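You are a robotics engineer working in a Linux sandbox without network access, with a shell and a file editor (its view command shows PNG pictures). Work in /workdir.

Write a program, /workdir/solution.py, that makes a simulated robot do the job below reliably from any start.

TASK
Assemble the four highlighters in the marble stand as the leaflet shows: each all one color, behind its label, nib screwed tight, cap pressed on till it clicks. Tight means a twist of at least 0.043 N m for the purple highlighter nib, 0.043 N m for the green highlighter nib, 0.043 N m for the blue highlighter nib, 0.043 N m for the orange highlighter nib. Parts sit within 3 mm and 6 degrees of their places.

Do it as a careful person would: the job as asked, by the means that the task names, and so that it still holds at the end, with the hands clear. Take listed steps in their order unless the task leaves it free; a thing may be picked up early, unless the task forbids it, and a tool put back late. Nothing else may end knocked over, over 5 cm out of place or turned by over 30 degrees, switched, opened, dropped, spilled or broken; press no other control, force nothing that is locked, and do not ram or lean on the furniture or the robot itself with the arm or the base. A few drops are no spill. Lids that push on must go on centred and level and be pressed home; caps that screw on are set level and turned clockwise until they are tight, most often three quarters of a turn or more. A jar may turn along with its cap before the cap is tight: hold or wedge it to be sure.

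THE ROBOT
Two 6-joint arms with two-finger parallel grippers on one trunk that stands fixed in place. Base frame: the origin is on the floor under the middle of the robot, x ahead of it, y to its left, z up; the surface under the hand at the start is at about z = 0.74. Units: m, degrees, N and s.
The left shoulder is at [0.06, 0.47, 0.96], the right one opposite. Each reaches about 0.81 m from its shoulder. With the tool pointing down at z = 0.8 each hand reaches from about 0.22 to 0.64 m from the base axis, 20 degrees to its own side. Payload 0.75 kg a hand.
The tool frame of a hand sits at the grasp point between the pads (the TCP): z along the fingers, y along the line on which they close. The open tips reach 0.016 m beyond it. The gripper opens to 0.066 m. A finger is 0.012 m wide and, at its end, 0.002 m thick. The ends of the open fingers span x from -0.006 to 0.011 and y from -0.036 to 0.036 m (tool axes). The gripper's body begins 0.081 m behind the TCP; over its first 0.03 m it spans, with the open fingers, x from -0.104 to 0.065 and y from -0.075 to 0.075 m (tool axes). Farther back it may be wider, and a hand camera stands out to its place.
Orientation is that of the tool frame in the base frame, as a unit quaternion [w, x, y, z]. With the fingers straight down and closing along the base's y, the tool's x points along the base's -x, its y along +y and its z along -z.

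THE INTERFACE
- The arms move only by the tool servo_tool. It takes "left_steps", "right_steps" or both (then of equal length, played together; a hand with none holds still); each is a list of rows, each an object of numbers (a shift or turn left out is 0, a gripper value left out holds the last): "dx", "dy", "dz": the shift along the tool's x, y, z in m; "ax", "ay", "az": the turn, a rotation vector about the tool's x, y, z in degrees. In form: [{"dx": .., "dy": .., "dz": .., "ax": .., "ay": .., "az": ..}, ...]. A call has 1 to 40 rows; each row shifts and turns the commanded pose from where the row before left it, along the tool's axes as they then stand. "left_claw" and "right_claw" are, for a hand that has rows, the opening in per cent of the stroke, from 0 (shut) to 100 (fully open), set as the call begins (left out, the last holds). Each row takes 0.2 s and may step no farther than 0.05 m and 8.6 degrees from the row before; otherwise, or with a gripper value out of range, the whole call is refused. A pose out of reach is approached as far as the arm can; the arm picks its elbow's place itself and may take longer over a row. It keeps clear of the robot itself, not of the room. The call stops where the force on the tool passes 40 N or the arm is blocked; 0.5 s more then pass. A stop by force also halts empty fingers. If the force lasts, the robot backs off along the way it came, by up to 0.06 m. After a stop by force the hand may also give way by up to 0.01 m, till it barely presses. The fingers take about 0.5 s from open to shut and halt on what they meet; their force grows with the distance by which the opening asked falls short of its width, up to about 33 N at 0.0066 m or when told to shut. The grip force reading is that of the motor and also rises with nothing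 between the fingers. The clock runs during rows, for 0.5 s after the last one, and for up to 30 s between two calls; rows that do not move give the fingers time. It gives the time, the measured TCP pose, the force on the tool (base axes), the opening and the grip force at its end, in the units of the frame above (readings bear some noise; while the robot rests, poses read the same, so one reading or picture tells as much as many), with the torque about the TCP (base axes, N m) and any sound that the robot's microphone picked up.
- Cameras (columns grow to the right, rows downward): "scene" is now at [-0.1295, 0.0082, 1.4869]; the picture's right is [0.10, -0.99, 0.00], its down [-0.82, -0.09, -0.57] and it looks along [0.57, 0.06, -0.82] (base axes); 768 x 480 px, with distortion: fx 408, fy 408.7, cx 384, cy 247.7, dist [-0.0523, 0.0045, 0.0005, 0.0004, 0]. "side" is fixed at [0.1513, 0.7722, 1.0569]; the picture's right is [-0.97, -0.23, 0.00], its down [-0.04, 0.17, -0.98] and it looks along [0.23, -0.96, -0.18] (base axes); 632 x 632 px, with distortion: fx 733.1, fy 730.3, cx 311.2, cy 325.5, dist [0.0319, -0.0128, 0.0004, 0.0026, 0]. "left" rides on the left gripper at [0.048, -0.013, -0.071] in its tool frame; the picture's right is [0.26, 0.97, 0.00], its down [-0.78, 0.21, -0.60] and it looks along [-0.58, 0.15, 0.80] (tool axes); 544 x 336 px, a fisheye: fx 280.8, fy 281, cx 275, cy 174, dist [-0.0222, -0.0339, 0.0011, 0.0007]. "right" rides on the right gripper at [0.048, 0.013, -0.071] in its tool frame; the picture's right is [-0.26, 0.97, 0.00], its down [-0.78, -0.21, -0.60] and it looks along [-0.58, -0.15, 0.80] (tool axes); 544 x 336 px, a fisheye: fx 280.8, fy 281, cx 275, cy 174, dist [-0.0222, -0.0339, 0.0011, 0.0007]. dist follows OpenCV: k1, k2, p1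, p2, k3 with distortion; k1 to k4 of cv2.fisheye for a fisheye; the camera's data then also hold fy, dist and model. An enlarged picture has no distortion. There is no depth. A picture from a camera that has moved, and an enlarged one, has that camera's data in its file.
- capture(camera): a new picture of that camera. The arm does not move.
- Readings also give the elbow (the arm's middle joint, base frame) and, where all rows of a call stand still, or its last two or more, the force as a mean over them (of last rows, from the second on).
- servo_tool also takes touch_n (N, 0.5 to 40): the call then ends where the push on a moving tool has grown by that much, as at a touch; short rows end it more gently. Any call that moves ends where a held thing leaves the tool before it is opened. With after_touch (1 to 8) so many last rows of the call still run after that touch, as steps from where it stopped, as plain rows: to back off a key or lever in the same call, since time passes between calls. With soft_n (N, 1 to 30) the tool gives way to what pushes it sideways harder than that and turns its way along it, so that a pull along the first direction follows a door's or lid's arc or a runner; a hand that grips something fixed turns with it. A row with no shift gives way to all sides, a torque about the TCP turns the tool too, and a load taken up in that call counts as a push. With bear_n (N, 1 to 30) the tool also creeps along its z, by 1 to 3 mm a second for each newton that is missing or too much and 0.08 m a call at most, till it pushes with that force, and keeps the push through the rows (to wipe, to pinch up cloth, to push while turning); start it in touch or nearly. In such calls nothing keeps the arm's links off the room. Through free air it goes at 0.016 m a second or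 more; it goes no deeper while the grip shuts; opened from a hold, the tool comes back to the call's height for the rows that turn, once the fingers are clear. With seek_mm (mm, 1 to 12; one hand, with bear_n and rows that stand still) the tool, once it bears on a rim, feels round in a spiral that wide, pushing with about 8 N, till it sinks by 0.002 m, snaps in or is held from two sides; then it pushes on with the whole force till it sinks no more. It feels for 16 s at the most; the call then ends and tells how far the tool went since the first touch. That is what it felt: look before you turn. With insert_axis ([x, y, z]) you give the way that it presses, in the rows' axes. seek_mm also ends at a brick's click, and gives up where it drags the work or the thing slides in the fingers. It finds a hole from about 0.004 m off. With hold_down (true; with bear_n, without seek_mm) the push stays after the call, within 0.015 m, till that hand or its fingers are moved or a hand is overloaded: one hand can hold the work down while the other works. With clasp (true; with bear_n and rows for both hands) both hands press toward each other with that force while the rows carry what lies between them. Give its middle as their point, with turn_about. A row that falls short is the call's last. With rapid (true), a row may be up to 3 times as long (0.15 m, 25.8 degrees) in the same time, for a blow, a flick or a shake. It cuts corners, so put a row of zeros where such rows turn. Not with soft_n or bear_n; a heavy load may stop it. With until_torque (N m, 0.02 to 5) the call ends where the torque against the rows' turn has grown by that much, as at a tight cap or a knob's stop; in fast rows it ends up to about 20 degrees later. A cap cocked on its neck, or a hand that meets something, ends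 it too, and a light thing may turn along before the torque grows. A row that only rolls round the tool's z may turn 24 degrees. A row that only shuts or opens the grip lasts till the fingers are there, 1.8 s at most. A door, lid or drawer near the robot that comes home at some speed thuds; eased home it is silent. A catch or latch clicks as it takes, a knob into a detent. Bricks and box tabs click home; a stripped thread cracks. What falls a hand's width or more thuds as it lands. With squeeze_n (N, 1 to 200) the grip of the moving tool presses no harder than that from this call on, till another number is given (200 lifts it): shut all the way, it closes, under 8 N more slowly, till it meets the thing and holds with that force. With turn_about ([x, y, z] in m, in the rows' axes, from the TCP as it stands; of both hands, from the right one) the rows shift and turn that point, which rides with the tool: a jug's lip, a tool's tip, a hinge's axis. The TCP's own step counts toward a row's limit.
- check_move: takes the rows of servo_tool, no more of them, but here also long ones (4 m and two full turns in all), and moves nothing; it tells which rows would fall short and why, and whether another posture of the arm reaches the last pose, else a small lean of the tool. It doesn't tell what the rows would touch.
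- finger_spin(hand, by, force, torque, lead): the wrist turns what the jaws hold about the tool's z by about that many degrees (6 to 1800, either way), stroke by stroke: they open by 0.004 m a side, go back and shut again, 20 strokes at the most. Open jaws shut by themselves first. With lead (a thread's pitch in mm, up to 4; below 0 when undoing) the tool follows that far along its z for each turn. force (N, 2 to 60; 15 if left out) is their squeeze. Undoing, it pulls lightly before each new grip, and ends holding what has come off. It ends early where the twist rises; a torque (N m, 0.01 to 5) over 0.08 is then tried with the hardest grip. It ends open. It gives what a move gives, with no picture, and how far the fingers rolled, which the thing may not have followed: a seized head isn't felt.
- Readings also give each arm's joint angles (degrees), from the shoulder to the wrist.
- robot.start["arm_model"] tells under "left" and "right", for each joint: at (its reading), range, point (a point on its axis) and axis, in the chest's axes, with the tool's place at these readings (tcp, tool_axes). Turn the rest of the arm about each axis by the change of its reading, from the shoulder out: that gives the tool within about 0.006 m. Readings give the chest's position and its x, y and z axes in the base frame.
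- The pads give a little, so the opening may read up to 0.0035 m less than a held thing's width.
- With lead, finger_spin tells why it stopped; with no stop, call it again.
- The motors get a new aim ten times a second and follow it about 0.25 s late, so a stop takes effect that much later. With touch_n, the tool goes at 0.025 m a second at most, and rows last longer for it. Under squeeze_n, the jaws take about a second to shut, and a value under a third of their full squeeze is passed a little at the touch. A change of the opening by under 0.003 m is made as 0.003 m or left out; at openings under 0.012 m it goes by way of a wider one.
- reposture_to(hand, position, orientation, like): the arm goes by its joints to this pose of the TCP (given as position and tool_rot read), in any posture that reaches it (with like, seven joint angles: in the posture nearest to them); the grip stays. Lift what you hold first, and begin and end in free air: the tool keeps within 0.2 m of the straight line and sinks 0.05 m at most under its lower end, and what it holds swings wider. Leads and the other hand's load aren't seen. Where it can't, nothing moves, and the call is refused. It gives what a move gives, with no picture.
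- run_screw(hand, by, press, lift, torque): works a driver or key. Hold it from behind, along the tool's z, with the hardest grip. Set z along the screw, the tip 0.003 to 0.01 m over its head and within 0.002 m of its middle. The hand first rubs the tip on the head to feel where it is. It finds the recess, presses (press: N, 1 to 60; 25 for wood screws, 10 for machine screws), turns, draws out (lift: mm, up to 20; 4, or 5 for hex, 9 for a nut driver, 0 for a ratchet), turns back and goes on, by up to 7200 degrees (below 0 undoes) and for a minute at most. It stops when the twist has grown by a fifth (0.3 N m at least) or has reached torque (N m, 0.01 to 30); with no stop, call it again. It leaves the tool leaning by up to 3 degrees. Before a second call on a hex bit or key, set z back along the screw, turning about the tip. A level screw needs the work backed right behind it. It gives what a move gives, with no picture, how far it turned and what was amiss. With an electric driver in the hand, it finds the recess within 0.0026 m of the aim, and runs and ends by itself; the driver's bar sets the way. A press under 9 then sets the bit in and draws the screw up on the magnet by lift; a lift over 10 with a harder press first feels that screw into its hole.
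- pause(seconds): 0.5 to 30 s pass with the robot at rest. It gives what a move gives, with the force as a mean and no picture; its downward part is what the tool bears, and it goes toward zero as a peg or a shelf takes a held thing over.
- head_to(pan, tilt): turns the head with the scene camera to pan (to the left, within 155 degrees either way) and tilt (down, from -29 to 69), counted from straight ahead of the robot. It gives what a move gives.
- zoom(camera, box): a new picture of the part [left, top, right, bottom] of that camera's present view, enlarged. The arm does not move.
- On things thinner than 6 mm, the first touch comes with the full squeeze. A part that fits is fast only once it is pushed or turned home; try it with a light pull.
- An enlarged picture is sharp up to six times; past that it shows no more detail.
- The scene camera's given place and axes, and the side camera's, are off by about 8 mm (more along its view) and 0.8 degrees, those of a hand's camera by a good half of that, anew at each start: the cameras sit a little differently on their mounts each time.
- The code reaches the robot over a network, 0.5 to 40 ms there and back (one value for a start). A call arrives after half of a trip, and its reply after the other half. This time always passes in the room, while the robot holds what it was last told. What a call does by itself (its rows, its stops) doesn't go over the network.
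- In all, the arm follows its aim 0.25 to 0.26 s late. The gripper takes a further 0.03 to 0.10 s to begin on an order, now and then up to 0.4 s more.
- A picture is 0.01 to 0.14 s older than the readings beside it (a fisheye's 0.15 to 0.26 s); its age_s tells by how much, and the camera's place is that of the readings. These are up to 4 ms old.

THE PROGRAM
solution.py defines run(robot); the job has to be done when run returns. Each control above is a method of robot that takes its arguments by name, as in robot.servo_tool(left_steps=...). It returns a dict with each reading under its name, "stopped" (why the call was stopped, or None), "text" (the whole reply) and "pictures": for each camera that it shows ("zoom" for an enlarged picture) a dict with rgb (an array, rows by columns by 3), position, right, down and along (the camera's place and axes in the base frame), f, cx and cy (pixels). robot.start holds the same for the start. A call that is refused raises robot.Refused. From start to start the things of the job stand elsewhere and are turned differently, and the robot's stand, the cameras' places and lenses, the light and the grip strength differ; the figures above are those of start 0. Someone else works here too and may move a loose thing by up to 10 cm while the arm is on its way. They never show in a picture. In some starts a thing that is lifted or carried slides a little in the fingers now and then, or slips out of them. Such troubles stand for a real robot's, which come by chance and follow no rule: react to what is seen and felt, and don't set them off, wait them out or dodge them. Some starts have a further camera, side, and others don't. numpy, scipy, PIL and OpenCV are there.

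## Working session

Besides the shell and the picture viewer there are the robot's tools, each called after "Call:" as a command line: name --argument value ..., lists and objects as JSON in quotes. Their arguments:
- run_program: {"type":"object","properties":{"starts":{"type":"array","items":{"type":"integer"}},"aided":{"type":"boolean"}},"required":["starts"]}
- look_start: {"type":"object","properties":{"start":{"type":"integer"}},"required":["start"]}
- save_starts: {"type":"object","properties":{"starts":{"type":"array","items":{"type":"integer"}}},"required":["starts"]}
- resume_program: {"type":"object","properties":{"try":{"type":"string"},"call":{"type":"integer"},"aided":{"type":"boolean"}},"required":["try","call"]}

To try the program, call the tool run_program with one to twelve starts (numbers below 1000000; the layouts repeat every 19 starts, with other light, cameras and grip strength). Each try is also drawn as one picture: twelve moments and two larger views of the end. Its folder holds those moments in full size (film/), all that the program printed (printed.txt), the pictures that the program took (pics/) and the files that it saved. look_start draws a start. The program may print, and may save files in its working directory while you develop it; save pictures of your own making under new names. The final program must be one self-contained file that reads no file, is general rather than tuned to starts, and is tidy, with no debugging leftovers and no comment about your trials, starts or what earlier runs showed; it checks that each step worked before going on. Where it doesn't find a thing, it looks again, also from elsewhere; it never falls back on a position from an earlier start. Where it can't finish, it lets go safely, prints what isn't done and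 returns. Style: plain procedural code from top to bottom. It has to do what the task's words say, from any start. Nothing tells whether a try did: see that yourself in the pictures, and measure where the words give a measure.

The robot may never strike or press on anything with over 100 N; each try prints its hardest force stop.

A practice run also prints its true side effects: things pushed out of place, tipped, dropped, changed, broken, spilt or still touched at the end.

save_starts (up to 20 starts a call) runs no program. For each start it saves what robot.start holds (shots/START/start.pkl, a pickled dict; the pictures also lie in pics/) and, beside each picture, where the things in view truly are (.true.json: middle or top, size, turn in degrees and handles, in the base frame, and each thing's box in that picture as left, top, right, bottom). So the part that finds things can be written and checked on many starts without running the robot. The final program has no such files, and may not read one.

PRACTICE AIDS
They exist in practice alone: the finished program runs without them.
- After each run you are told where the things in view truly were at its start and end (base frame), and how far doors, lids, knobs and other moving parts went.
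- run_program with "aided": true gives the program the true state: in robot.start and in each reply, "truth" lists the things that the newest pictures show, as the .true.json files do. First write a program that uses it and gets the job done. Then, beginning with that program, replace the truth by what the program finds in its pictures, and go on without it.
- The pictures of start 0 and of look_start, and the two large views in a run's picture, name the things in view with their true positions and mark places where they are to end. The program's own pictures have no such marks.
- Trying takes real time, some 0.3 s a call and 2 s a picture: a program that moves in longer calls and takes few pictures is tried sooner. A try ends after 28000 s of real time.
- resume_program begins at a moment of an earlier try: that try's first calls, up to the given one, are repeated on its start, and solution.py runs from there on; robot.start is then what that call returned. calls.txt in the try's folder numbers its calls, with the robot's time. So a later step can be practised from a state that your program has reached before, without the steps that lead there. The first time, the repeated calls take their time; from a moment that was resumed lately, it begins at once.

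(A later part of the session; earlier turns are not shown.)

```bash
cd /workdir; cat src/30_cam.py src/40_cal.py
```

```text
# ---------------------------------------------------------------- pictures

HUES = {"purple": 270.0, "green": 130.0, "blue": 208.0, "orange": 26.0}
PALEST = {"purple": 0.15, "green": 0.32, "blue": 0.28, "orange": 0.32}


def camera_pose(picture):
    pose = shift(picture["position"])
    pose[:3, :3] = Rotation.from_matrix(np.array([picture["right"], picture["down"], picture["along"]]).T).as_matrix()
    return pose


def true_camera(view):
    if view.camera == "scene":
        return view.given @ S.scene_error
    return forward(view.camera, view.joints + S.offset[view.camera]) @ inv(forward(view.camera, view.joints)) @ view.given @ S.mount[view.camera]


def camera_now(camera):
    if camera == "scene":
        return camera_pose(S.lens["scene"]) @ S.scene_error
    return tool(camera) @ S.seat[camera] @ S.mount[camera]


def raw_pixels(camera, points):
    """Where points show in the camera's plain, distorted picture."""
    lens = S.lens[camera]
    local = apply(inv(camera_now(camera)), points)
    off_axis = np.arctan2(np.linalg.norm(local[:, :2], axis=1), local[:, 2])
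    radius = off_axis if lens.get("model") == "fisheye" else np.tan(np.minimum(off_axis, 1.0))
    k = lens.get("dist", (0, 0))
    bent = np.minimum(radius, 1.2)
    radius = radius * (1 + k[0] * bent ** 2 + k[1] * bent ** 4)
    return unit(local[:, :2]) * radius[:, None] * lens["f"] + [lens["cx"], lens["cy"]]


def look(camera, points, margin=10):
    """An enlarged picture that holds the points."""
    height, width = S.lens[camera]["rgb"].shape[:2]
    pixels = raw_pixels(camera, np.asarray(points))
    middle = (pixels.min(0) + pixels.max(0)) / 2
    half = np.maximum(np.ptp(pixels, axis=0) / 2 + margin, np.array([width, height]) / 12)
    low = np.clip(middle - half, 0, [width - 24, height - 24])
    high = np.clip(middle + half, low + 24, [width, height])
    picture = call("zoom", camera=camera, box=[int(v) for v in (*low, *high)])["pictures"]["zoom"]
    view = SimpleNamespace(camera=camera, given=camera_pose(picture), f=picture["f"], maps={},
                           centre=np.array([picture["cx"], picture["cy"]]), rgb=np.asarray(picture["rgb"], np.float32),
                           joints=read_joints(camera) if camera in HANDS else None)
    view.pose = true_camera(view)
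    if camera in HANDS:
        view.tool, view.opening = view.pose @ inv(S.seat[camera] @ S.mount[camera]), opening(camera)
    return view


def project(view, points, pose=None):
    local = apply(inv(view.pose if pose is None else pose), points)
    return local[..., :2] / np.maximum(local[..., 2:], 0.005) * view.f + view.centre


def on_level(view, pixels, height):
    rays = np.c_[(pixels - view.centre) / view.f, np.ones(len(pixels))] @ view.pose[:3, :3].T
    return view.pose[:3, 3] + rays * ((height - view.pose[2, 3]) / np.minimum(rays[:, 2:], -1e-6))


def likeness(view, colour):
    """For each pixel, from 0 to 1, how well it fits one of the four colours, black or white."""
    if colour not in view.maps:
        if "hsv" not in view.maps:
            view.maps["hsv"] = cv2.cvtColor(cv2.GaussianBlur(view.rgb, (0, 0), 0.8) / 255, cv2.COLOR_RGB2HSV)
        hue, saturation, value = np.moveaxis(view.maps["hsv"], -1, 0)
        if colour == "black":
            match = np.clip((0.30 - value) / 0.12, 0, 1) * np.clip((0.075 - saturation * value) / 0.04, 0, 1)
        elif colour == "white":
            match = np.clip((value - 0.3) / 0.15, 0, 1) * np.clip((0.3 - saturation) / 0.12, 0, 1)
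        else:
            match = np.clip((30 - abs(wrap(hue - HUES[colour]))) / 12, 0, 1) * np.clip((saturation - PALEST[colour]) / 0.2, 0, 1)
            match *= np.clip(saturation * value / 0.08 - 0.5, 0, 1)
        view.maps[colour] = match.astype(np.float32)
    return view.maps[colour]


def sample(image, pixels):
    pixels = np.asarray(pixels, np.float32)
    flat = pixels.reshape(-1, pixels.shape[-2], 2)
    values = cv2.remap(image, flat, None, cv2.INTER_LINEAR, borderMode=cv2.BORDER_REPLICATE)
    return values.reshape(pixels.shape[:-1] + image.shape[2:])


def in_picture(view, pixels, margin=4):
    return ((pixels > margin) & (pixels < np.array(view.rgb.shape[1::-1]) - 1 - margin)).all(-1)


def find_edges(view, colour, pixels, normals, reach):
    """Along each normal, the sharp edge where the colour ends, and whether there is one."""
    offsets = np.arange(-reach - 5, reach + 5.01, 0.5)
    lines = pixels[:, None] + normals[:, None] * offsets[:, None]
    match = gaussian_filter1d(sample(likeness(view, colour), lines), 2, axis=1)
    slope = np.linalg.norm(gaussian_filter1d(sample(view.rgb, lines), 1.5, axis=1, order=1), axis=2)
    before, top, after = slope[:, 9:-11], slope[:, 10:-10], slope[:, 11:-9]
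    drop = match[:, 4:-16] - match[:, 16:-4]
    score = drop * np.sqrt(top) * ((top >= before) & (top > after)) * (1 - 0.3 * (offsets[10:-10] / reach) ** 2)
    best = np.arange(len(pixels)), score.argmax(1)
    between = 0.25 * (before - after)[best] / np.minimum(before - 2 * top + after, -1e-9)[best]
    found = pixels + normals * (offsets[10:-10][best[1]] + np.clip(between, -0.5, 0.5))[:, None]
    return found, (score[best] > 0) & (drop[best] > 0.25) & in_picture(view, found)


# ---------------------------------------------------------------- the stand, and calibrating on its labels

TABLE_Z = 0.74
STAND_SIZE = np.array([0.216, 0.080, 0.036])
SLOT_X = 0.052 * (np.arange(4) - 1.5)
SOCKET_Y = 0.016
BAND_Y, BAND_HALF = -0.0102, np.array([0.022, 0.0072])
CORNERS = np.array([[-1, -1], [1, -1], [1, 1], [-1, 1.0]])


def band_points(slot, grow=0.0):
    """Points round the colour band of a label and their outward directions, in the frame of the stand's top."""
    across = [(t, s, 0, s) for t in np.linspace(-0.9, 0.9, 14) for s in (-1, 1)]
    ends = [(s, t, s, 0) for t in np.linspace(-0.7, 0.7, 6) for s in (-1, 1)]
    table = np.array(across + ends, float)
    flat = table[:, :2] * BAND_HALF + table[:, 2:] * grow + [SLOT_X[slot], BAND_Y]
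    return np.c_[flat, np.zeros(len(flat))], np.c_[table[:, 2:], np.zeros(len(flat))]


def band_corners(stand):
    return apply(stand, [[x * 0.102, BAND_Y + y * 0.01, 0] for x, y in CORNERS])


def band_contrast(view, poses, slot, colour):
    inside, outside = (sample(likeness(view, colour), project(view, apply(poses, band_points(slot, grow)[0]))).mean(-1)
                       for grow in (-3 * MM, 3 * MM))
    return inside - outside


def find_stand(view):
    """The stand's rough pose and its labels' colours, from the row of four colour bands."""
    guesses = []
    for colour in HUES:
        for outline in cv2.findContours((likeness(view, colour) > 0.5).astype(np.uint8), cv2.RETR_EXTERNAL, cv2.CHAIN_APPROX_NONE)[0]:
            flat = on_level(view, outline[:, 0].astype(float), TABLE_Z + STAND_SIZE[2])[:, :2] / MM
            middle, (a, b), angle = cv2.minAreaRect(flat.astype(np.float32))
            if 36 < max(a, b) < 52 and 9 < min(a, b) < 20:
                for yaw in angle + (90 if b > a else 0) + np.r_[-6:7:1.5, 174:187:1.5]:
                    band = shift(middle[0] * MM, middle[1] * MM, TABLE_Z + STAND_SIZE[2]) @ turn("z", yaw)
                    guesses += [band @ shift(-x, -BAND_Y, 0) for x in SLOT_X]
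    if not guesses:
        raise Trouble("the stand's labels are not in view")
    guesses = np.array(guesses)
    contrast = np.array([[band_contrast(view, guesses, slot, colour) for colour in HUES] for slot in range(4)])
    marble = sample(likeness(view, "white"), project(view, apply(guesses, [[x, 0.034, 0] for x in np.linspace(-0.1, 0.1, 20)])))
    best = np.argmax(contrast.max(1).sum(0) + 0.5 * marble.mean(-1))
    colours = [list(HUES)[i] for i in contrast[:, :, best].argmax(1)]
    if len(set(colours)) < 4 or contrast[:, :, best].max(1).sum() < 2.2:
        raise Trouble("the stand's labels are not clear")
    return guesses[best], colours


def band_edges(view, stand, search):
    """Finds the label edges in one picture, up to `search` degrees off; gives stand points, pixels and normals."""
    distance = np.linalg.norm(stand[:3, 3] - view.pose[:3, 3])
    steps = np.arange(-np.radians(search) * distance, np.radians(search) * distance, 2 * MM)
    across = unit(np.cross(stand[:3, 3] - view.pose[:3, 3], UP))
    axes = np.array([across, unit(np.cross(stand[:3, 3] - view.pose[:3, 3], across))])
    poses = shift(np.stack(np.meshgrid(steps, steps), -1).reshape(-1, 2) @ axes) @ stand
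    stand = poses[np.argmax(sum(band_contrast(view, poses, slot, colour) for slot, colour in enumerate(S.labels)))]
    for reach in (14, 12, 8, 5, 3, 3):
        seen = []
        for slot, colour in enumerate(S.labels):
            points, outward = band_points(slot)
            pixels = project(view, apply(stand, points))
            along = unit(project(view, apply(stand, points + np.cross(UP, outward) * 1e-4)) - pixels)
            normals = along[:, ::-1] * [-1, 1]
            found, good = find_edges(view, colour, pixels, normals, reach)
            good &= sample(likeness(view, "white"), found + 3 * normals) > 0.5
            seen.append((points[good], found[good], normals[good]))
        points, found, normals = (np.concatenate(column) for column in zip(*seen))
        if len(points) < 60:
            return None
        miss = lambda x: np.r_[((project(view, apply(stand @ twist(x), points)) - found) * normals).sum(1), x[3:] * reach * 2]
        fit = least_squares(miss, np.zeros(6), loss="soft_l1", f_scale=reach / 10, x_scale=[0.2] * 3 + [1] * 3, max_nfev=12)
        stand = stand @ twist(fit.x)
    good = abs(fit.fun[:-3]) < 0.6
    return (points[good], found[good], normals[good]) if good.sum() > 60 else None


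def viewing_poses(hand, count):
    """Tool poses with well-mixed joint angles, from which the hand's camera sees the labels."""
    labels = S.stand[:3, 3]
    azimuth, tilt, roll, off_axis, distance = np.random.default_rng(1).uniform([-80, -10, -50, 8, 0.15], [80, 55, 50, 28, 0.30], (4000, 5)).T
    frames = pointing(heading(labels - SHOULDER[hand]) + azimuth, tilt) @ turn("z", roll)
    sight = (frames @ turn("y", -off_axis))[:, :3, 2]
    tools = shift(labels - sight * distance[:, None] - (frames @ S.seat[hand])[:, :3, 3]) @ frames
    lowest = apply(tools, [[0.07, 0, -0.07], [0, 0.04, 0.016], [0, -0.04, 0.016], [0, 0.08, -0.09], [0, -0.08, -0.09]])[..., 2].min(1)
    tools = tools[(slack(hand, tools) > 6) & (lowest > TABLE_Z + 0.13) & (tools[:, 0, 3] < labels[0] + 0.02) & (tools[:, 0, 3] > 0.29)]
    joints = inverse(hand, tools)
    modest = (abs(joints[:, 3]) < 70) & (joints[:, 4] > 28)
    tools, joints = tools[modest], joints[modest] * [2, 2, 2, 1, 1, 0.7]
    chosen = [np.argmax(joints[:, 4])]
    while len(chosen) < count:
        chosen.append(np.argmax(np.linalg.norm(joints[:, None] - joints[chosen], axis=2).min(1)))
    tour = [chosen.pop(0)]
    while chosen:
        tour.append(chosen.pop(np.argmin(abs(joints[chosen] - joints[tour[-1]]).max(1))))
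    return tools[tour]


def solve_calibration(sightings):
    """Joint offsets, camera seats and the stand's place that together explain all the label edges."""
    rough = S.stand
    spread = np.r_[np.tile(np.r_[0.5, 0.5, 0.5, 2, 2, 2, [4 * MM] * 3, [0.008] * 3], 2), [8 * MM] * 3, [0.014] * 3, 0.05, 0.05, 0.01, 0.1]

    def misses(x):
        x = x * spread
        for i, hand in enumerate(HANDS):
            S.offset[hand], S.mount[hand] = x[12 * i:12 * i + 6], twist(x[12 * i + 6:12 * i + 12])
        S.scene_error = twist(x[24:30])
        S.stand = rough @ shift(x[30:33]) @ turn("z", np.degrees(x[33]))
        return [((project(view, apply(S.stand, points), true_camera(view)) - found) * normals).sum(1) / view.f
                for view, (points, found, normals) in sightings]

    weights = []
    for view, (points, found, normals) in sightings:
        local = apply(inv(view.pose) @ rough, points)
        jitter = np.array([((project(view, apply(twist(e), local), np.eye(4)) - project(view, local, np.eye(4))) * normals).sum(1) / view.f
                           for e in np.diag([0.25 * MM] * 3 + [0.001] * 3)]).T
        basis, sizes, _ = np.linalg.svd(jitter * (view.camera in HANDS) + jitter * 1e-3, full_matrices=False)
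        weights.append(basis.T / np.hypot(sizes, 0.3 / view.f)[:, None])
    weighted = lambda x: np.concatenate([w @ m for w, m in zip(weights, misses(x))] + [x])
    fit = least_squares(weighted, np.zeros(len(spread)), max_nfev=15)
    fit = least_squares(weighted, fit.x, loss="soft_l1", f_scale=2.0, max_nfev=15)
    return np.linalg.norm(weighted(fit.x)[:6 * len(sightings)].reshape(-1, 6), axis=1)


def table_corners():
    return np.array([[x, y, TABLE_Z + z] for x, z in ((0.23, 0), (0.68, 0.05)) for y in (-0.40, 0.42)])


def calibrate():
    swing_to({hand: park_pose(hand) for hand in HANDS})
    call("head_to", pan=0, tilt=50)
    S.lens["scene"] = call("capture", camera="scene")["pictures"]["scene"]
    S.stand, S.labels = find_stand(look("scene", table_corners()))
    view = look("scene", band_corners(S.stand))
    sightings = [(view, band_edges(view, S.stand, 0.5))]
    for hand in HANDS:
        for pose in viewing_poses(hand, 10):
            swing_to({hand: pose})
            view = look(hand, band_corners(S.stand), margin=28)
            sightings.append((view, band_edges(view, S.stand, 7)))
        swing_to({hand: park_pose(hand)})
    sightings = [s for s in sightings if s[1]]
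    misfit = solve_calibration(sightings)
    log("calibration", len(sightings), misfit.round(1), S.offset, [untwist(S.mount[h]) for h in HANDS], untwist(S.stand), untwist(S.scene_error))
```

```bash
cd /workdir; cat src/50_parts.py src/60_plan.py
```

```text
# ---------------------------------------------------------------- shapes, and fitting them to pictures

# Convex pieces from the lower end up: paint (None for the part's colour), half length of the flat
# sides, and the profile as (half width, height), all in mm.
SHAPES = {
    "barrel": [(None, 6.9, [(9.7, 0), (10.6, 0.4), (11, 1.3), (11, 76.7), (10.6, 77.6), (9.7, 78)]), (None, 0, [(6.6, 78), (6.6, 85.5), (6.2, 86)])],
    "cartridge": [("white", 0, [(3.3, 0), (4.5, 1.7), (4.5, 5.8)]), (None, 0, [(4.5, 5.8), (4.5, 68.2)]), ("white", 0, [(4.5, 68.2), (4.5, 72.3), (3.3, 74)])],
    "nib": [("black", 0, [(9.1, 0), (9.1, 18)]), (None, 0, [(9.1, 18), (9.1, 23.8), (4.2, 33)]), (None, 0, [(2.45, 33), (2.45, 37.8), (0.9, 41.5)])],
    "cap": [(None, 0, [(11.35, 0), (11.35, 46.6), (6, 47.8)])],
}
KINDS = tuple(SHAPES)
LENGTH = {kind: pieces[-1][2][-1][1] * MM for kind, pieces in SHAPES.items()}
RADIUS = {kind: max(r for piece in pieces for r, _ in piece[2]) * MM for kind, pieces in SHAPES.items()}
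PAINTS = (*HUES, "black", "white")
FINGER = np.array([(16.5, -2.5, 8, 1.8), (0, -9.5, 10, 8.5), (-20, -18, 13, 17), (-35, -24, 17, 21), (-50, -29, 25, 22), (-72, -24, 19, 23)]) * MM


def piece_points(flat, profile, count=64):
    angles = (np.arange(count) + 0.5) * 2 * np.pi / count
    around = np.c_[np.cos(angles), np.sin(angles)]
    return np.vstack([np.c_[flat * np.sign(around) + (r - flat) * around, np.full(count, z)] for r, z in profile]) * MM


MESHES = {kind: [piece_points(flat, profile) for _, flat, profile in pieces] for kind, pieces in SHAPES.items()}


def box_points(low, high):
    return np.array([[x, y, z] for x in (low[0], high[0]) for y in (low[1], high[1]) for z in (low[2], high[2])])


def part_box(kind, pose, grow=0.0):
    r = RADIUS[kind] + grow
    return apply(pose, box_points([-r, -r, -grow], [r, r, LENGTH[kind] + grow]))


def middle(kind, pose):
    return pose[..., :3, 3] + pose[..., :3, 2] * LENGTH[kind] / 2


def pieces_of(view, part, pose):
    """A part's pieces as (paint, points), the farthest from the camera first."""
    eye = apply(inv(pose), view.pose[:3, 3])[2]
    pieces = [(paint or part.colour, mesh) for (paint, _, _), mesh in zip(SHAPES[part.kind], MESHES[part.kind])]
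    return sorted(pieces, key=lambda piece: -max(piece[1][0, 2] - eye, eye - piece[1][-1, 2]))


def fill(image, pixels, value, corner=(0, 0)):
    hull = cv2.convexHull(np.clip(pixels - corner, -8000, 8000).astype(np.float32))
    cv2.fillConvexPoly(image, np.round(hull * 8).astype(np.int32), value, shift=3)


def finger_mask(view):
    """The pixels where the camera's own fingers may hide something, or the thing that they hold."""
    if "fingers" not in view.maps:
        mask = view.maps["fingers"] = np.zeros(view.rgb.shape[:2], np.uint8)
        for side in (-1, 1) if view.camera in HANDS else ():
            face = view.opening / 2
            rings = [box_points([x0 - MM, side * (face + 0.5 * MM + max(-0.1 * z, 0)), z], [x1 + MM, side * (face + thick + 2 * MM), z + MM])
                     for z, x0, x1, thick in FINGER[:5]]
            for a, b in zip(rings, rings[1:]):
                fill(mask, project(view, apply(view.tool, np.vstack([a, b]))), 1 if side * SIDE[view.camera] > 0 else 2)
    return view.maps["fingers"]


def reversed_pose(kind, pose):
    return pose @ shift(0, 0, LENGTH[kind]) @ turn("y", 180)


def is_upright(pose):
    return pose[2, 2] > 0.7


def level_frame(pose):
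    return turn("z", heading(pose[:3, 2]))


def resting_spread(pose):
    """How far, in mm and degrees along and about the axes of its level frame, a resting part may be from a guess."""
    return (4, 4, 0.7, 0.5, 0.5, 12) if is_upright(pose) else (4, 4, 0.7, 0.1, 1, 10)


def others_than(*parts):
    return [part for part in S.parts.values() if part.pose is not None and part not in parts]


def in_sight(view, points):
    """Whether neither the stand nor another fixed thing hides these points."""
    rays = points[:, None] + unit(view.pose[:3, 3] - points)[:, None] * np.linspace(0, 0.08, 21)[:, None]
    return distance_in(S.fixtures, rays).min(1) > 0


def outline(view, part, pose, others):
    """Points on the part's visible edges in a picture: for each paint, the points and the outward normals."""
    drawing = np.zeros(view.rgb.shape[:2], np.uint8)
    near = lambda thing: -np.linalg.norm((middle(thing[0].kind, thing[1]) - view.pose[:3, 3]) * [1, 1, 0.3])
    own = []
    for thing, at in sorted([(other, other.pose) for other in others if not (other.placed and other.kind == "cartridge")] + [(part, pose)], key=near):
        if apply(inv(view.pose), middle(thing.kind, at))[2] > 0.03:
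            for paint, mesh in pieces_of(view, thing, at):
                pixels = project(view, apply(at, mesh))
                mark = PAINTS.index(paint) + (11 if thing is part else 1)
                fill(drawing, pixels, mark)
                if thing is part:
                    own.append((paint, mark, mesh, pixels))
    edges = []
    for paint, mark, mesh, pixels in own:
        loop = cv2.convexHull(pixels.astype(np.float32), returnPoints=False)[:, 0]
        loop = np.r_[loop, loop[0]]
        run = np.r_[0, np.cumsum(np.linalg.norm(np.diff(pixels[loop], axis=0), axis=1))]
        at = np.linspace(0, run[-1], int(np.clip(run[-1] / 6, 24, 140)), endpoint=False)
        points = np.stack([np.interp(at, run, mesh[loop, i]) for i in range(3)], 1)
        normals = unit(np.diff(pixels[loop], axis=0)[np.searchsorted(run, at, "right") - 1])[:, ::-1] * [1, -1]
        spots = project(view, apply(pose, points))
        inside, outside = (np.clip(np.round(spots + step * normals).astype(int), 0, np.array(drawing.shape[::-1]) - 1) for step in (-2, 3))
        seen = in_picture(view, spots) & (drawing[inside[:, 1], inside[:, 0]] == mark) & (drawing[outside[:, 1], outside[:, 0]] % 10 != mark % 10)
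        seen &= in_sight(view, apply(pose, points))
        edges.append((paint, points[seen], normals[seen]))
    return edges


def fit_part(views, part, pose, frame, spread, others=(), held=False):
    """Moves a pose, as far as `spread` allows along and about the axes of `frame`, till the part's edges fit the pictures.

    Gives the pose and the share of the visible edges that were found where they belong."""
    pivot = shift(middle(part.kind, pose)) @ frame
    spread = np.r_[np.array(spread[:3]) * MM, np.radians(spread[3:])]
    moved = lambda x: pivot @ twist(x * spread) @ inv(pivot) @ pose
    masks = [(finger_mask(view) > held).astype(np.float32) for view in views]
    scales = [view.f * MM / np.linalg.norm(pivot[:3, 3] - view.pose[:3, 3]) for view in views]
    x, share = np.zeros(6), 0.0
    for reach in (4, 3, 2, 1.2, 0.6, 0.4):
        sights = []
        for view, mask, scale in zip(views, masks, scales):
            for paint, points, normals in outline(view, part, moved(x), others):
                if len(points):
                    pixels = project(view, apply(moved(x), points))
                    found, good = find_edges(view, paint, pixels, normals, max(round(reach * scale), 2))
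                    clear = sample(mask, pixels) + sample(mask, found + 2 * normals) * good == 0
                    sights.append((view, points[clear], found[clear], normals[clear], good[clear], max(0.08 * scale, 0.4), paint))
        if sum(sight[4].sum() for sight in sights) < 20:
            return moved(x), 0.0
        misses = lambda x: np.concatenate([((project(view, apply(moved(x), points)) - found) * normals).sum(1)[good] / noise
                                           for view, points, found, normals, good, noise, _ in sights])
        for _ in range(4):
            miss = misses(x)
            slopes = np.array([misses(x + step) - miss for step in 1e-4 * np.eye(6)]).T / 1e-4
            weights = 0.05 / (1 + (miss / (3 * reach)) ** 2) / max(reach, 1) ** 2
            x = x - np.linalg.solve(slopes.T * weights @ slopes + np.eye(6), slopes.T @ (weights * miss) + x)
        coloured = np.concatenate([np.full(sight[4].sum(), sight[6] in HUES) for sight in sights])
        share = (abs(misses(x)[coloured]) < 3.5).sum() / max(sum(len(sight[4]) for sight in sights if sight[6] in HUES), 40)
    return moved(x), share


# ---------------------------------------------------------------- free room, and choosing grips

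VOXEL = 3 * MM
ROOM_LOW = np.array([0.12, -0.51, TABLE_Z])
ROOM_SHAPE = np.array([210, 370, 72])
ROOMY = 60 * MM
RACK_SIZE = np.array([0.172, 0.040, 0.028])
PAD = np.array([1, 0, 9]) * MM
GRIP_HEIGHT = {"barrel": 62 * MM, "cartridge": 54 * MM, "nib": 15 * MM, "cap": 30 * MM}
TILTS = np.arange(-135, 136, 7.5)
AZIMUTHS = np.arange(0, 360, 7.5)
LYING = turn("y", 90)


def gap_for(kind):
    """The jaws' opening on the way to a part."""
    return 2 * RADIUS[kind] + 13 * MM


def gripper_balls(hand, width):
    """The gripper as balls (x, y, z, radius) in the tool's frame."""
    balls = [(0, y, -86, 17) for y in range(-62, 63, 15)] + [(-2, 0, -115, 30), (0, 0, -150, 38), (0, 0, -190, 38)]
    balls += [(-80, -8, -108, 24), (-80, 8, -108, 24), (-50, 0, -112, 15), (54, -14 * SIDE[hand], -80, 13), (32, -14 * SIDE[hand], -82, 8)]
    balls = [np.array(ball) * MM for ball in balls]
    for z in np.array([16.5, 9, 0, -10, -21, -33, -46, -58, -70]) * MM:
        x0, x1, thick = (np.interp(-z, -FINGER[:, 0], FINGER[:, i]) for i in (1, 2, 3))
        for x in np.linspace(x0, x1, int((x1 - x0) / 0.016) + 2):
            balls += [(x, side * (width / 2 + y), z, 0) for side in (-1, 1) for y in (0, thick)]
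    return np.array(balls)


def carve(room, pose, half, corner=0.0):
    """Enters a box with rounded upright edges, centred on the pose, into the grid of distances."""
    ends = (apply(pose, box_points(-half, half)) - ROOM_LOW) / VOXEL
    low = np.clip(ends.min(0) - ROOMY / VOXEL, 0, ROOM_SHAPE).astype(int)
    high = np.clip(ends.max(0) + ROOMY / VOXEL, 0, ROOM_SHAPE).astype(int)
    window = tuple(slice(a, b) for a, b in zip(low, high))
    beyond = abs(apply(inv(pose), np.moveaxis(np.mgrid[window], 0, -1) * VOXEL + ROOM_LOW)) - half
    across = np.linalg.norm(np.maximum(beyond[..., :2] + corner, 0), axis=-1) - corner
    room[window] = np.minimum(room[window], np.hypot(np.maximum(across, 0), np.maximum(beyond[..., 2], 0)))


def free_room(without=()):
    """For each grid point, the distance to the nearest thing."""
    room = S.fixtures.copy()
    for part in S.parts.values():
        if part.pose is not None and part not in without:
            r, length = RADIUS[part.kind], LENGTH[part.kind]
            carve(room, part.pose @ shift(0, 0, length / 2), np.array([r, r, length / 2]), r - SHAPES[part.kind][0][1] * MM)
    return room


def distance_in(room, points):
    cells = np.clip(np.round((points - ROOM_LOW) / VOXEL).astype(np.int32), 0, ROOM_SHAPE - 1)
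    return room[cells[..., 0], cells[..., 1], cells[..., 2]]


def clearance(room, hand, tools, width):
    """How far the gripper stays from things; the fingertips may come down to the table."""
    balls = gripper_balls(hand, width)
    points = apply(tools, balls[:, :3])
    over_table = points[..., 2] - TABLE_Z + np.where(balls[:, 2] > -5 * MM, 9 * MM, 0)
    return (np.minimum(distance_in(room, points), over_table) - balls[:, 3]).min(-1)


def grip(kind, azimuth, tilt):
    """The tool's pose in the frame of the part that it grips."""
    return shift(0, 0, GRIP_HEIGHT[kind]) @ pointing(azimuth, tilt) @ shift(-PAD)


def merits(room, hand, kind, poses, least_tilt=-180):
    """For each pose of a part, tilt and azimuth, how easy that grip is: about 1 at best, below 0 if it can't be done."""
    poses = np.asarray(poses)
    grips = grip(kind, *np.meshgrid(AZIMUTHS, TILTS))
    sensible = np.einsum("pi,tai->pta", poses[:, 2, :3], grips[..., :3, 2]) < -0.25
    sensible &= abs(np.einsum("pi,tai->pta", poses[:, 2, :3], grips[..., :3, 1])) < 0.06
    sensible &= (TILTS >= least_tilt)[:, None] & (AZIMUTHS % (90 if kind == "barrel" else 7.5 if len(poses) < 9 else 15) == 0)
    p, t, a = np.nonzero(sensible)
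    tools = poses[p] @ grips[t, a]
    spare = np.minimum(slack(hand, tools), slack(hand, shift(0, 0, 0.07) @ tools) + 2)
    fits = spare > 0
    tools, spare = tools[fits], spare[fits]
    gaps = np.minimum(*(clearance(room, hand, shift(0, 0, up) @ tools, gap_for(kind)) for up in (0, 0.02)))
    joints = inverse(hand, tools)
    merit = np.full(sensible.shape, -9.0)
    merit[p[fits], t[fits], a[fits]] = (np.tanh(np.minimum(spare / 9, gaps / (9 * MM))) + 0.1 * np.tanh(spare / 25) + 0.1 * np.tanh(gaps / 0.02)
                                        - 0.2 * (abs(joints[:, 3]) / 120) ** 2 - 0.1 * (joints[:, 5] / 160) ** 2 - 0.1 * tools[:, 2, 0] ** 4)
    return merit


def resting_places(room, kind):
    """Poses on bare table, far from other things, in which a part can be put down to be gripped anew."""
    spots = S.bare[np.linalg.norm(S.bare[:, None, :2] - np.array(list(SHOULDER.values()))[:, :2], axis=2).min(1) < 0.62]
    space = np.minimum(*(distance_in(room, spots + up * UP) for up in (0.01, 0.04))) - 0.05 * abs(spots[:, 1])
    poses = []
    for _ in range(26):
        best = np.argmax(space)
        if space[best] > 22 * MM:
            spot = shift(spots[best])
            if kind != "cartridge":
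                poses += [spot @ turn("z", yaw) for yaw in (range(0, 90, 15) if kind == "barrel" else [0])]
            if kind != "barrel" and distance_in(room, spots[best] + 0.01 * UP) > LENGTH[kind] / 2 + 16 * MM:
                poses += [spot @ shift(0, 0, RADIUS[kind]) @ turn("z", yaw) @ LYING @ shift(0, 0, -LENGTH[kind] / 2) for yaw in range(0, 360, 20)]
        space[np.linalg.norm(spots - spots[best], axis=1) < 0.035] = -1
    return poses


def plan(part, goal, stack):
    """The next leg of a part's way to its goal: hand, tilt, azimuth to take it at, pose to bring it to, azimuth there."""
    room, kind = free_room(without=[part]), part.kind
    near_goal = free_room(without=[part] + stack)
    take = np.array([merits(room, hand, kind, [part.pose])[0] for hand in HANDS])
    fit = np.array([merits(near_goal, hand, kind, [goal], 14)[0] for hand in HANDS])
    if kind == "nib":
        fit = np.min([np.roll(fit, i, axis=2) + 0.04 * i for i in range(5)], 0)
    take = take - part.failed
    worth = fit.max(2)
    direct = np.minimum(take.max(2), worth) + 0.1 * (take.max(2) + worth)
    rests = resting_places(room, kind) if direct.max() < 0.8 else []
    if rests:
        there = np.array([merits(room, hand, kind, rests) for hand in HANDS]).swapaxes(0, 1)
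        toll = np.array([0.25 if is_upright(rest) else 0.3 for rest in rests]) + 0.2 * (kind == "cartridge")
        for _ in range(2):
            onward = np.minimum(there.max(3), worth).max((1, 2))
            via = np.minimum(there.max(3), onward[:, None, None]) - toll[:, None, None]
            worth = np.maximum(worth, via.max(0))
        relayed = np.minimum(via, take.max(2) - toll[:, None, None]) + 0.1 * (take.max(2) + via)
        if relayed.max() > direct.max():
            r, h, t = np.unravel_index(relayed.argmax(), relayed.shape)
            if min(take[h, t].max(), there[r, h, t].max()) > 0:
                return SimpleNamespace(hand=HANDS[h], tilt=TILTS[t], take=AZIMUTHS[take[h, t].argmax()], pose=rests[r],
                                       put=AZIMUTHS[there[r, h, t].argmax()], final=False, merit=relayed.max())
    h, t = np.unravel_index(direct.argmax(), direct.shape)
    if min(take[h, t].max(), fit[h, t].max()) <= 0:
        raise Trouble("no grip has room")
    return SimpleNamespace(hand=HANDS[h], tilt=TILTS[t], take=AZIMUTHS[take[h, t].argmax()], pose=goal,
                           put=AZIMUTHS[fit[h, t].argmax()], final=True, merit=direct.max())
```

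```bash
cd /workdir; cat src/65_survey.py src/70_act.py; cat dev/build.sh dev/trace.py dev/fromtruth.py
```

```text
# ---------------------------------------------------------------- surveying the table

LOW_THING, TALL_THING = 0.028, 0.14
CELLS = np.moveaxis(np.mgrid[:ROOM_SHAPE[0], :ROOM_SHAPE[1], :1], 0, -1)[:, :, 0] * VOXEL + ROOM_LOW
# Where a part shows its colour: rings (radius, height) along it, and the rings at both ends of the colour.
PROBES = {"barrel": ([(12.5, z) for z in (6, 22, 39, 56, 72)], [(12.5, 0), (12.5, 78), (6.6, 86)]),
          "cartridge": ([(4.5, z) for z in (30, 40, 50, 59)], [(2, 24), (2, 66)]),
          "nib": ([(9.1, 21), (7.5, 27), (4, 33)], [(9.1, 18), (9.1, 24), (1, 41)]),
          "cap": ([(11.4, z) for z in (5, 17, 30, 43)], [(11.4, 0), (11.4, 47)])}


def work_area(y0, y1, height):
    return box_points([0.23, S.stand[1, 3] + y0, TABLE_Z], [0.65, S.stand[1, 3] + y1, TABLE_Z + height])


def park():
    for hand in HANDS:
        if np.linalg.norm(missing(hand, park_pose(hand), PAD)) > 0.03:
            travel(hand, park_pose(hand), **claw(hand, STROKE))


def survey_views(lean):
    """Two pictures from the head and two from each hand, from above."""
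    park()
    views = [look("scene", work_area(y0, y1, 0.07), 0) for y0, y1 in ((-0.42, 0.04), (-0.04, 0.42))]
    for hand in HANDS:
        for y in np.array([0.30, 0.14]) * SIDE[hand]:
            poses = shift(0.40 + lean, S.stand[1, 3] + y, 1.03) @ pointing(-80 * SIDE[hand], np.arange(0, 40, 4))
            swing_to({hand: poses[np.argmax(slack(hand, poses) > 8)]})
            views.append(look(hand, work_area(y + 0.04 * SIDE[hand], y - 0.26 * SIDE[hand], 0), 0))
        swing_to({hand: park_pose(hand)})
    return views


def shown(view, image, points):
    """The image's values where the points show, and whether they are in sight there."""
    pixels = project(view, points)
    column, row = np.moveaxis(np.clip(np.round(pixels), 0, np.array(image.shape[::-1]) - 1).astype(int), -1, 0)
    return image[row, column], in_picture(view, pixels) & (finger_mask(view)[row, column] == 0)


def colour_share(views, colour, points):
    values, seen = np.array([shown(view, likeness(view, colour), points) for view in views]).swapaxes(0, 1)
    return (values * seen).sum(0) / np.maximum(seen.sum(0), 2)


def resemblance(views, kind, colour, poses):
    """For each pose, up to 1, how far the pictures show the colour inside the part's outline and not around it."""
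    rings, ends = (np.array(table) * MM for table in PROBES[kind])
    foot, axis = poses[:, None, :3, 3], poses[:, None, :3, 2]
    spine, radii = foot + axis * rings[:, 1:], rings[:, :1]
    total, weight = 0.0, 0.5
    for view in views:
        ray = unit(spine.mean(1, keepdims=True) - view.pose[:3, 3])
        across = unit(np.cross(axis, ray))
        along = np.cross(ray, across)
        stretch, end_on = (axis * along).sum(-1), abs((axis * ray).sum(-1))
        tips = []
        for side in (-1, 1):
            reach = side * stretch * ends[:, 1] + end_on * ends[:, 0]
            radius, height = ends[reach.argmax(1)].T[..., None, None]
            tips.append((foot + axis * height, side * along, end_on[..., None] * radius))
        inner = np.hstack([spine + share * radii * across for share in (-0.5, 0.5)] + [at + way * (r - 3 * MM) for at, way, r in tips] * 2)
        outer = np.hstack([spine + side * (radii + 4 * MM) * across for side in (-1, 1)] + [at + way * (r + 4 * MM) for at, way, r in tips] * 2)
        (inside, seen), (outside, _) = (shown(view, likeness(view, colour), points) for points in (inner, outer))
        score = inside.mean(1) - outside.mean(1)
        if kind == "nib":
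            collar = shown(view, np.maximum(likeness(view, "black"), likeness(view, colour)), foot + axis * [[4 * MM], [11 * MM]])[0]
            score *= 0.6 + 0.4 * collar.mean(1)
        counts = (seen.mean(1) > 0.9) * (2.0 if view.camera == "scene" else 1.0)
        total, weight = total + counts * score, weight + counts
    return total / weight


def footprint(points, grow):
    mask = np.zeros(CELLS.shape[:2], np.uint8)
    fill(mask, (points[:, 1::-1] - ROOM_LOW[1::-1]) / VOXEL, 1)
    return distance_transform_edt(mask == 0) * VOXEL <= grow


def stand_box():
    return apply(S.stand, box_points(-STAND_SIZE * [0.5, 0.5, 1], STAND_SIZE * [0.5, 0.5, 0]))


def bare_table(views):
    """The grid cells where some picture shows the colour that the table has round the stand."""
    around = footprint(stand_box(), 0.08) & ~footprint(stand_box(), 0.02)
    bare = np.zeros_like(around)
    for view in views:
        light = np.log(cv2.GaussianBlur(view.rgb, (0, 0), 1.2) + 6)
        (red, seen), (green, _), (blue, _) = (shown(view, light[..., i], CELLS) for i in range(3))
        tints, seen = np.dstack([red - green, blue - green]), seen & (green > 3.2)
        known = seen & (around if view.camera == "scene" else bare)
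        if known.sum() > 300:
            samples = tints[known][::known.sum() // 300]
            table = samples[(np.linalg.norm(samples[:, None] - samples, axis=2) < 0.05).sum(1).argmax()]
            bare |= binary_opening(seen & (np.linalg.norm(tints - table, axis=2) < 0.45 * np.linalg.norm(table)), np.ones((3, 3)))
    patches, _ = label(bare)
    return np.isin(patches, np.unique(patches[around & bare]))


def map_fixtures(bare):
    """Takes whatever hides the table, other than the parts, for an obstacle: low if it is small, else tall."""
    hidden = footprint(CELLS[bare], 0) & ~binary_dilation(bare) & ~footprint(stand_box(), 6 * MM)
    for part in others_than():
        if part_box(part.kind, part.pose)[:, 2].min() < TABLE_Z + 3 * MM:
            hidden &= ~footprint(part_box(part.kind, part.pose), 6 * MM)
    patches, _ = label(binary_dilation(binary_opening(hidden, np.ones((3, 3)))))
    small = np.bincount(patches.ravel())[patches] * VOXEL ** 2 < 0.011
    small &= ~np.isin(patches, patches[~footprint(stand_box(), 0.24)]) | (CELLS[..., 0] < S.stand[0, 3] - 0.12)
    heights = np.where(patches > 0, np.where(small, LOW_THING, TALL_THING), 0)
    behind = CELLS[..., 0] - np.maximum.accumulate(np.where(patches == 0, CELLS[..., 0], 0), axis=0)
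    heights = np.where(CELLS[..., 0] > S.stand[0, 3] + 0.03, np.minimum(heights, 2 * behind), heights)  # leaflets lean back
    heights[CELLS[..., 0] < 0.17] = 0.095  # the robot's own base
    heights[footprint(stand_box(), 0)] = STAND_SIZE[2]
    solid = np.arange(ROOM_SHAPE[2]) * VOXEL < heights[..., None]
    S.fixtures = np.minimum(distance_transform_edt(~solid) * VOXEL, ROOMY).astype(np.float32)
    S.heights = heights
    S.bare = CELLS[::3, ::3][(distance_transform_edt(binary_fill_holes(bare)) * VOXEL > 0.05)[::3, ::3] & bare[::3, ::3]]


def guesses_for(views, kind, colour, spots):
    """Poses, standing and lying, that put the part where the pictures show its colour."""
    centre = np.mean(PROBES[kind][0], axis=0)[1] * MM
    standing = spots + UP * (5 * MM if kind == "cartridge" else 0)
    lying = spots + UP * RADIUS[kind]
    standing, lying = (points[colour_share(views, colour, points + UP * up) > 0.5] for points, up in ((standing, centre), (lying, 0)))
    yaws = np.arange(0, 180 if kind == "cap" else 360, 6 if kind == "cartridge" else 10)
    return np.concatenate([shift(standing), (shift(lying)[:, None] @ turn("z", yaws) @ LYING @ shift(0, 0, -centre)).reshape(-1, 4, 4)])


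def find_part(views, part, spots):
    """The part's pose, measured in all pictures, or None."""
    kind = part.kind
    poses = guesses_for(views, kind, part.colour, spots)
    for other in others_than(part):
        local = apply(inv(other.pose), middle(kind, poses))
        poses = poses[np.hypot(np.hypot(*local[:, :2].T), local[:, 2] - np.clip(local[:, 2], 0, LENGTH[other.kind])) > RADIUS[other.kind] + RADIUS[kind] / 2]
    if not len(poses):
        return None
    scores = resemblance(views, kind, part.colour, poses)
    pose = poses[scores.argmax()]
    twins = [pose]
    if kind == "barrel":
        twins = [pose @ turn("z", yaw) for yaw in (0, 30, 60)] if is_upright(pose) else [pose, reversed_pose(kind, pose)]
    fits = [fit_part(views, part, twin, level_frame(twin), resting_spread(twin), others_than(part)) for twin in twins]
    pose, share = max(fits, key=lambda fit: fit[1])
    log("find", part.colour, kind, len(poses), scores.max().round(2), round(share, 2), middle(kind, pose).round(4), is_upright(pose))
    return pose if scores.max() > 0.35 else None


# ---------------------------------------------------------------- taking, carrying and putting down

def load_balls(hand):
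    balls = gripper_balls(hand, opening(hand))
    if S.held[hand]:
        part, seat = S.held[hand]
        axis = apply(seat, [[0, 0, z] for z in np.linspace(0.005, LENGTH[part.kind] - 0.005, 5)])
        balls = np.vstack([balls, np.c_[axis, np.full(5, RADIUS[part.kind])]])
    return balls


def travel(hand, goal, **options):
    """Goes straight up, over everything on the table, and straight down to the goal."""
    balls = load_balls(hand)
    tops = [part_box(part.kind, part.pose)[:, 2].max() for part in S.parts.values() if part.pose is not None]
    floor = max(tops + [TABLE_Z + 0.09]) + 0.022

    def above_all(pose):
        points = apply(pose, balls[:, :3])
        lift = max(floor - (points[:, 2] - balls[:, 3]).min(), 0)
        while lift < 0.25 and (distance_in(S.fixtures, points + lift * UP) - balls[:, 3]).min() < 12 * MM:
            lift += 0.01
        return raised(pose, lift)

    start = tool(hand)
    across = np.array([above_all(pose) for pose in forward(hand, joint_line(hand, above_all(start), above_all(goal)))])
    down = straight_line(hand, above_all(goal), goal, 0.022)
    joints = np.vstack([straight_line(hand, start, above_all(start), 0.025), inverse(hand, across), down])
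    poses = commands_for(hand, np.clip(joints, JOINT_LOW - 2 + S.offset[hand], JOINT_HIGH + 2 + S.offset[hand]))
    send({hand: poses + poses[-1:] * 2}, **options)


def check_part(hand, part):
    """Measures a resting part from close by."""
    view = look(hand, part_box(part.kind, part.pose, 6 * MM))
    spread = (4, 4, 0.7, 1, 1, 10) if is_upright(part.pose) else (4, 4, 0.7, 0.1, 1, 10)
    pose, share = fit_part([view], part, part.pose, level_frame(part.pose), spread, others_than(part))
    log("check", part.kind, part.colour, round(share, 2), ((pose - part.pose)[:3, 3] / MM).round(1), angle_between(pose[:3, 2], part.pose[:3, 2]).round(1))
    if share < 0.5:
        raise Trouble(f"the {part.colour} {part.kind} is not where it was")
    part.pose = pose


def check_held(hand, also=()):
    """Measures how the held part sits in the fingers."""
    part, seat = S.held[hand]
    view = look(hand, np.vstack([part_box(part.kind, tool(hand) @ seat, 4 * MM), *also]))
    pose, share = fit_part([view], part, view.tool @ seat, shift(-view.tool[:3, 3]) @ view.tool, (3, 1, 3, 0.7, 6, 0.7), others_than(part), held=True)
    log("held", part.kind, round(share, 2), (apply(inv(view.tool) @ pose, [0, 0, GRIP_HEIGHT[part.kind]]) / MM).round(1),
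        np.degrees(untwist(inv(view.tool) @ pose @ inv(seat))[3:]).round(1), "width", opening(hand))
    if share < 0.4:
        raise Trouble(f"the {part.colour} {part.kind} does not sit in the fingers as it should")
    S.held[hand] = part, inv(view.tool) @ pose
    return view


def take(part, leg):
    hand = leg.hand
    hold = lambda: part.pose @ grip(part.kind, leg.take, leg.tilt)
    over = part_box(part.kind, part.pose)[:, 2].max() - apply(hold(), PAD)[2] + 0.024
    travel(hand, raised(hold(), over), **claw(hand, gap_for(part.kind)))
    check_part(hand, part)
    log("  take miss", (sink_to(hand, hold(), PAD, 1.2 * MM) / MM).round(1))
    set_jaws(hand, 0, squeeze_n=200)
    seat = inv(hold()) @ part.pose @ turn("z", leg.take)
    log("  gripped", opening(hand), S.reading[hand + "_grasp_force"], (apply(inv(hold()) @ tool(hand), PAD) / MM - PAD / MM).round(1))
    if abs(opening(hand) - 2 * RADIUS[part.kind] + 1.5 * MM) > 3 * MM:
        raise Trouble(f"the fingers missed the {part.colour} {part.kind}")
    S.held[hand], part.pose = (part, seat), None
    glide(hand, raised(tool(hand), 0.035), 0.012)


def holding_at(hand, pose, azimuth):
    """The tool's pose that puts the held part at this pose."""
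    return pose @ turn("z", azimuth) @ inv(S.held[hand][1])


def let_go(hand, pose):
    part, _ = S.held[hand]
    set_jaws(hand, gap_for(part.kind))
    S.held[hand], part.pose = None, pose


def feel_in(hand, entry, point, depth):
    """Lowers the held part into its place, feeling round for it where it stops on the rim; gives how deep it got."""
    sink_to(hand, raised(entry, 1.5 * MM), point, 0.7 * MM)
    tries = 0
    for _ in range(45):
        sunk = missing(hand, entry, point)[2]
        if sunk > depth:
            break
        aside = apply(turn("z", 137.5 * tries), [0.62 * MM * np.sqrt(max(tries - 1, 0)), 0, 0])
        nudge(hand, shift(aside) @ raised(entry, -max(sunk, 0) - 3 * MM), point)
        log("  feel", tries, (missing(hand, entry, point) / MM).round(1), S.reading[hand + "_contact_force"])
        tries += missing(hand, entry, point)[2] < sunk + 0.7 * MM
        if tries > 14:
            break
    return missing(hand, entry, point)[2]
#!/bin/bash
# usage: build.sh experiment.py [run checkpoint]
cd /workdir; cat src/[1-8]*.py dev/trace.py dev/fromtruth.py "$1" > solution.py
if [ -n "$2" ]; then python3 - "$2" "$3" >> solution.py <<'P'
import sys,pickle,zlib,base64
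c=pickle.load(open('/workdir/runs/%s/trace.pkl'%sys.argv[1],'rb'))['check'][sys.argv[2]]
print('SAVED=%r'%base64.b64encode(zlib.compress(pickle.dumps(c)))); print('resume at call',c[0],file=sys.stderr)
P
fi
python3 -m py_compile solution.py


# ---- development tracing
import pickle as _pk, time as _time, atexit as _ae
np.set_printoptions(precision=4, suppress=True, linewidth=220)
_out = open("log.txt", "w"); _T = dict(calls=[], views=[], keep={}); _t0 = _time.time(); _n = [0]
def log(*a):
    print("[%d %.0fs]" % (_n[0], S.reading["clock"]), *a, file=_out, flush=True)
_call0, _look0 = call, look
def call(name, **k):
    _n[0] += 1
    r = _call0(name, **k)
    if "left_position" in r:
        extra = [l for l in r["text"].split("\n") if l.split(":")[0] not in r and "allow a turn" not in l]
        if extra or r["stopped"]: log("TEXT", name, r["stopped"], extra)
        _T["calls"].append((_n[0], name, k, {a: b for a, b in r.items() if a not in ("pictures", "text", "truth")}, dict(S.command), 0))
    if "truth" in r: _T["truth"] = r["truth"]
    return r
def look(camera, points, *a, **k):
    v = _look0(camera, points, *a, **k); v.n = _n[0]
    _T["views"].append({**{a: b for a, b in vars(v).items() if a not in ("maps", "rgb")}, "widths": {h: opening(h) for h in HANDS}, "tools": {h: tool(h) for h in HANDS}})
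    return v
def state():
    return {a: b for a, b in vars(S).items() if a not in ("robot", "reading", "lens")} | {"lens": {n: {**l, "rgb": np.zeros(l["rgb"].shape[:2] + (0,))} for n, l in S.lens.items()}}
def dump():
    _T["state"] = state()
    _pk.dump(_T, open("trace.pkl", "wb")); log("real time", round(_time.time() - _t0))
def run(robot):
    try: main(robot)
    except Exception:
        import traceback; traceback.print_exc(file=_out); print('ERROR, see log')
    finally: dump()
import copy as _cp, zlib as _zl, base64 as _b64
def checkpoint(name):
    st=state(); st.pop("fixtures",None)
    fx=_zl.compress(np.round(S.fixtures/0.0005).astype(np.uint8).tobytes()) if hasattr(S,"fixtures") else None
    _T.setdefault("check",{})[name]=(_n[0],_pk.dumps(dict(st=_plain(st),fx=fx))); log("CHECKPOINT",name,_n[0])
def _plain(st):
    st=dict(st); P=st.get("parts",{})
    st["held"]={h:(v and ((v[0].kind,v[0].colour),v[1])) for h,v in st["held"].items()}
    st["parts"]={k:dict(vars(p)) for k,p in P.items()}
    return st
def _unplain(st):
    for k,v in st.items(): setattr(S,k,v)
    S.parts={k:Part(**d) for k,d in st["parts"].items()}
    S.held={h:(v and (S.parts[v[0]],v[1])) for h,v in st["held"].items()}
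def restore(robot):
    n,blob=_pk.loads(_zl.decompress(_b64.b64decode(SAVED))); d=_pk.loads(blob); _unplain(d["st"]); _n[0]=n
    if d["fx"]: S.fixtures=np.frombuffer(_zl.decompress(d["fx"]),np.uint8).reshape(ROOM_SHAPE).astype(np.float32)*0.0005
    S.robot,S.reading=robot,robot.start
def dump():
    st=state(); st.pop("fixtures",None); _T["state"]=_plain(st)
    _pk.dump(_T, open("trace.pkl", "wb")); log("real time", round(_time.time() - _t0))
def tr(*names):
    call("capture",camera="scene")
    return [(t["name"],t["centre"],t["yaw"],t["tilt"]) for t in _T.get("truth",[]) if any(all(w in t["name"] for w in n.split()) for n in names)]

_fit0=fit_part
def fit_part(views,part,pose,frame,spread,others=(),held=False):
    r=_fit0(views,part,pose,frame,spread,others,held)
    _T.setdefault("fits",[]).append(dict(n=[v.n for v in views],kind=part.kind,colour=part.colour,start=pose,frame=frame,spread=spread,held=held,pose=r[0],share=r[1],others=[dict(kind=o.kind,colour=o.colour,pose=o.pose) for o in others]))
    return r
def world_from_truth(T,stand=True):
    S.parts={}
    for t in T:
        w=t['name'].split(); c=np.array(t['centre'])
        if w[-1]=='stand':
            if stand: S.stand=shift(c[0],c[1],.776)@turn('z',t['yaw'])
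            continue
        if w[-1] not in KINDS: continue
        k=w[-1]; P=shift(c)@turn('z',t['yaw'])@turn('y',t['tilt'])@shift(0,0,-LENGTH[k]/2)
        S.parts[k,w[0]]=Part(kind=k,colour=w[0],pose=P,failed=0)
    room=np.full(ROOM_SHAPE,ROOMY,np.float32)
    carve(room,S.stand@shift(0,0,-.018),STAND_SIZE/2)
    cs=np.array([p.pose[:3,3] for p in S.parts.values() if p.kind=='cartridge'])
    if len(cs)==4:
        d=np.linalg.svd(cs-cs.mean(0))[2][0]; carve(room,shift(*cs.mean(0)[:2],TABLE_Z+RACK_SIZE[2]/2)@turn('z',heading(d)),RACK_SIZE/2)
    carve(room,shift(.07,0,.79),np.array([.10,.6,.045]))
    S.fixtures=room
    S.bare=np.array([[x,y,TABLE_Z] for x in np.arange(.30,.58,.01) for y in np.arange(-.2,.28,.01)])
SOCKET_DEPTH=.028
def goal_of(kind,colour):
    k=['purple','green','blue','orange'].index(colour)
    return S.stand@shift(SLOT_X[k],SOCKET_Y,-SOCKET_DEPTH+{'barrel':0,'cartridge':.026,'nib':.078,'cap':.078}[kind])
```

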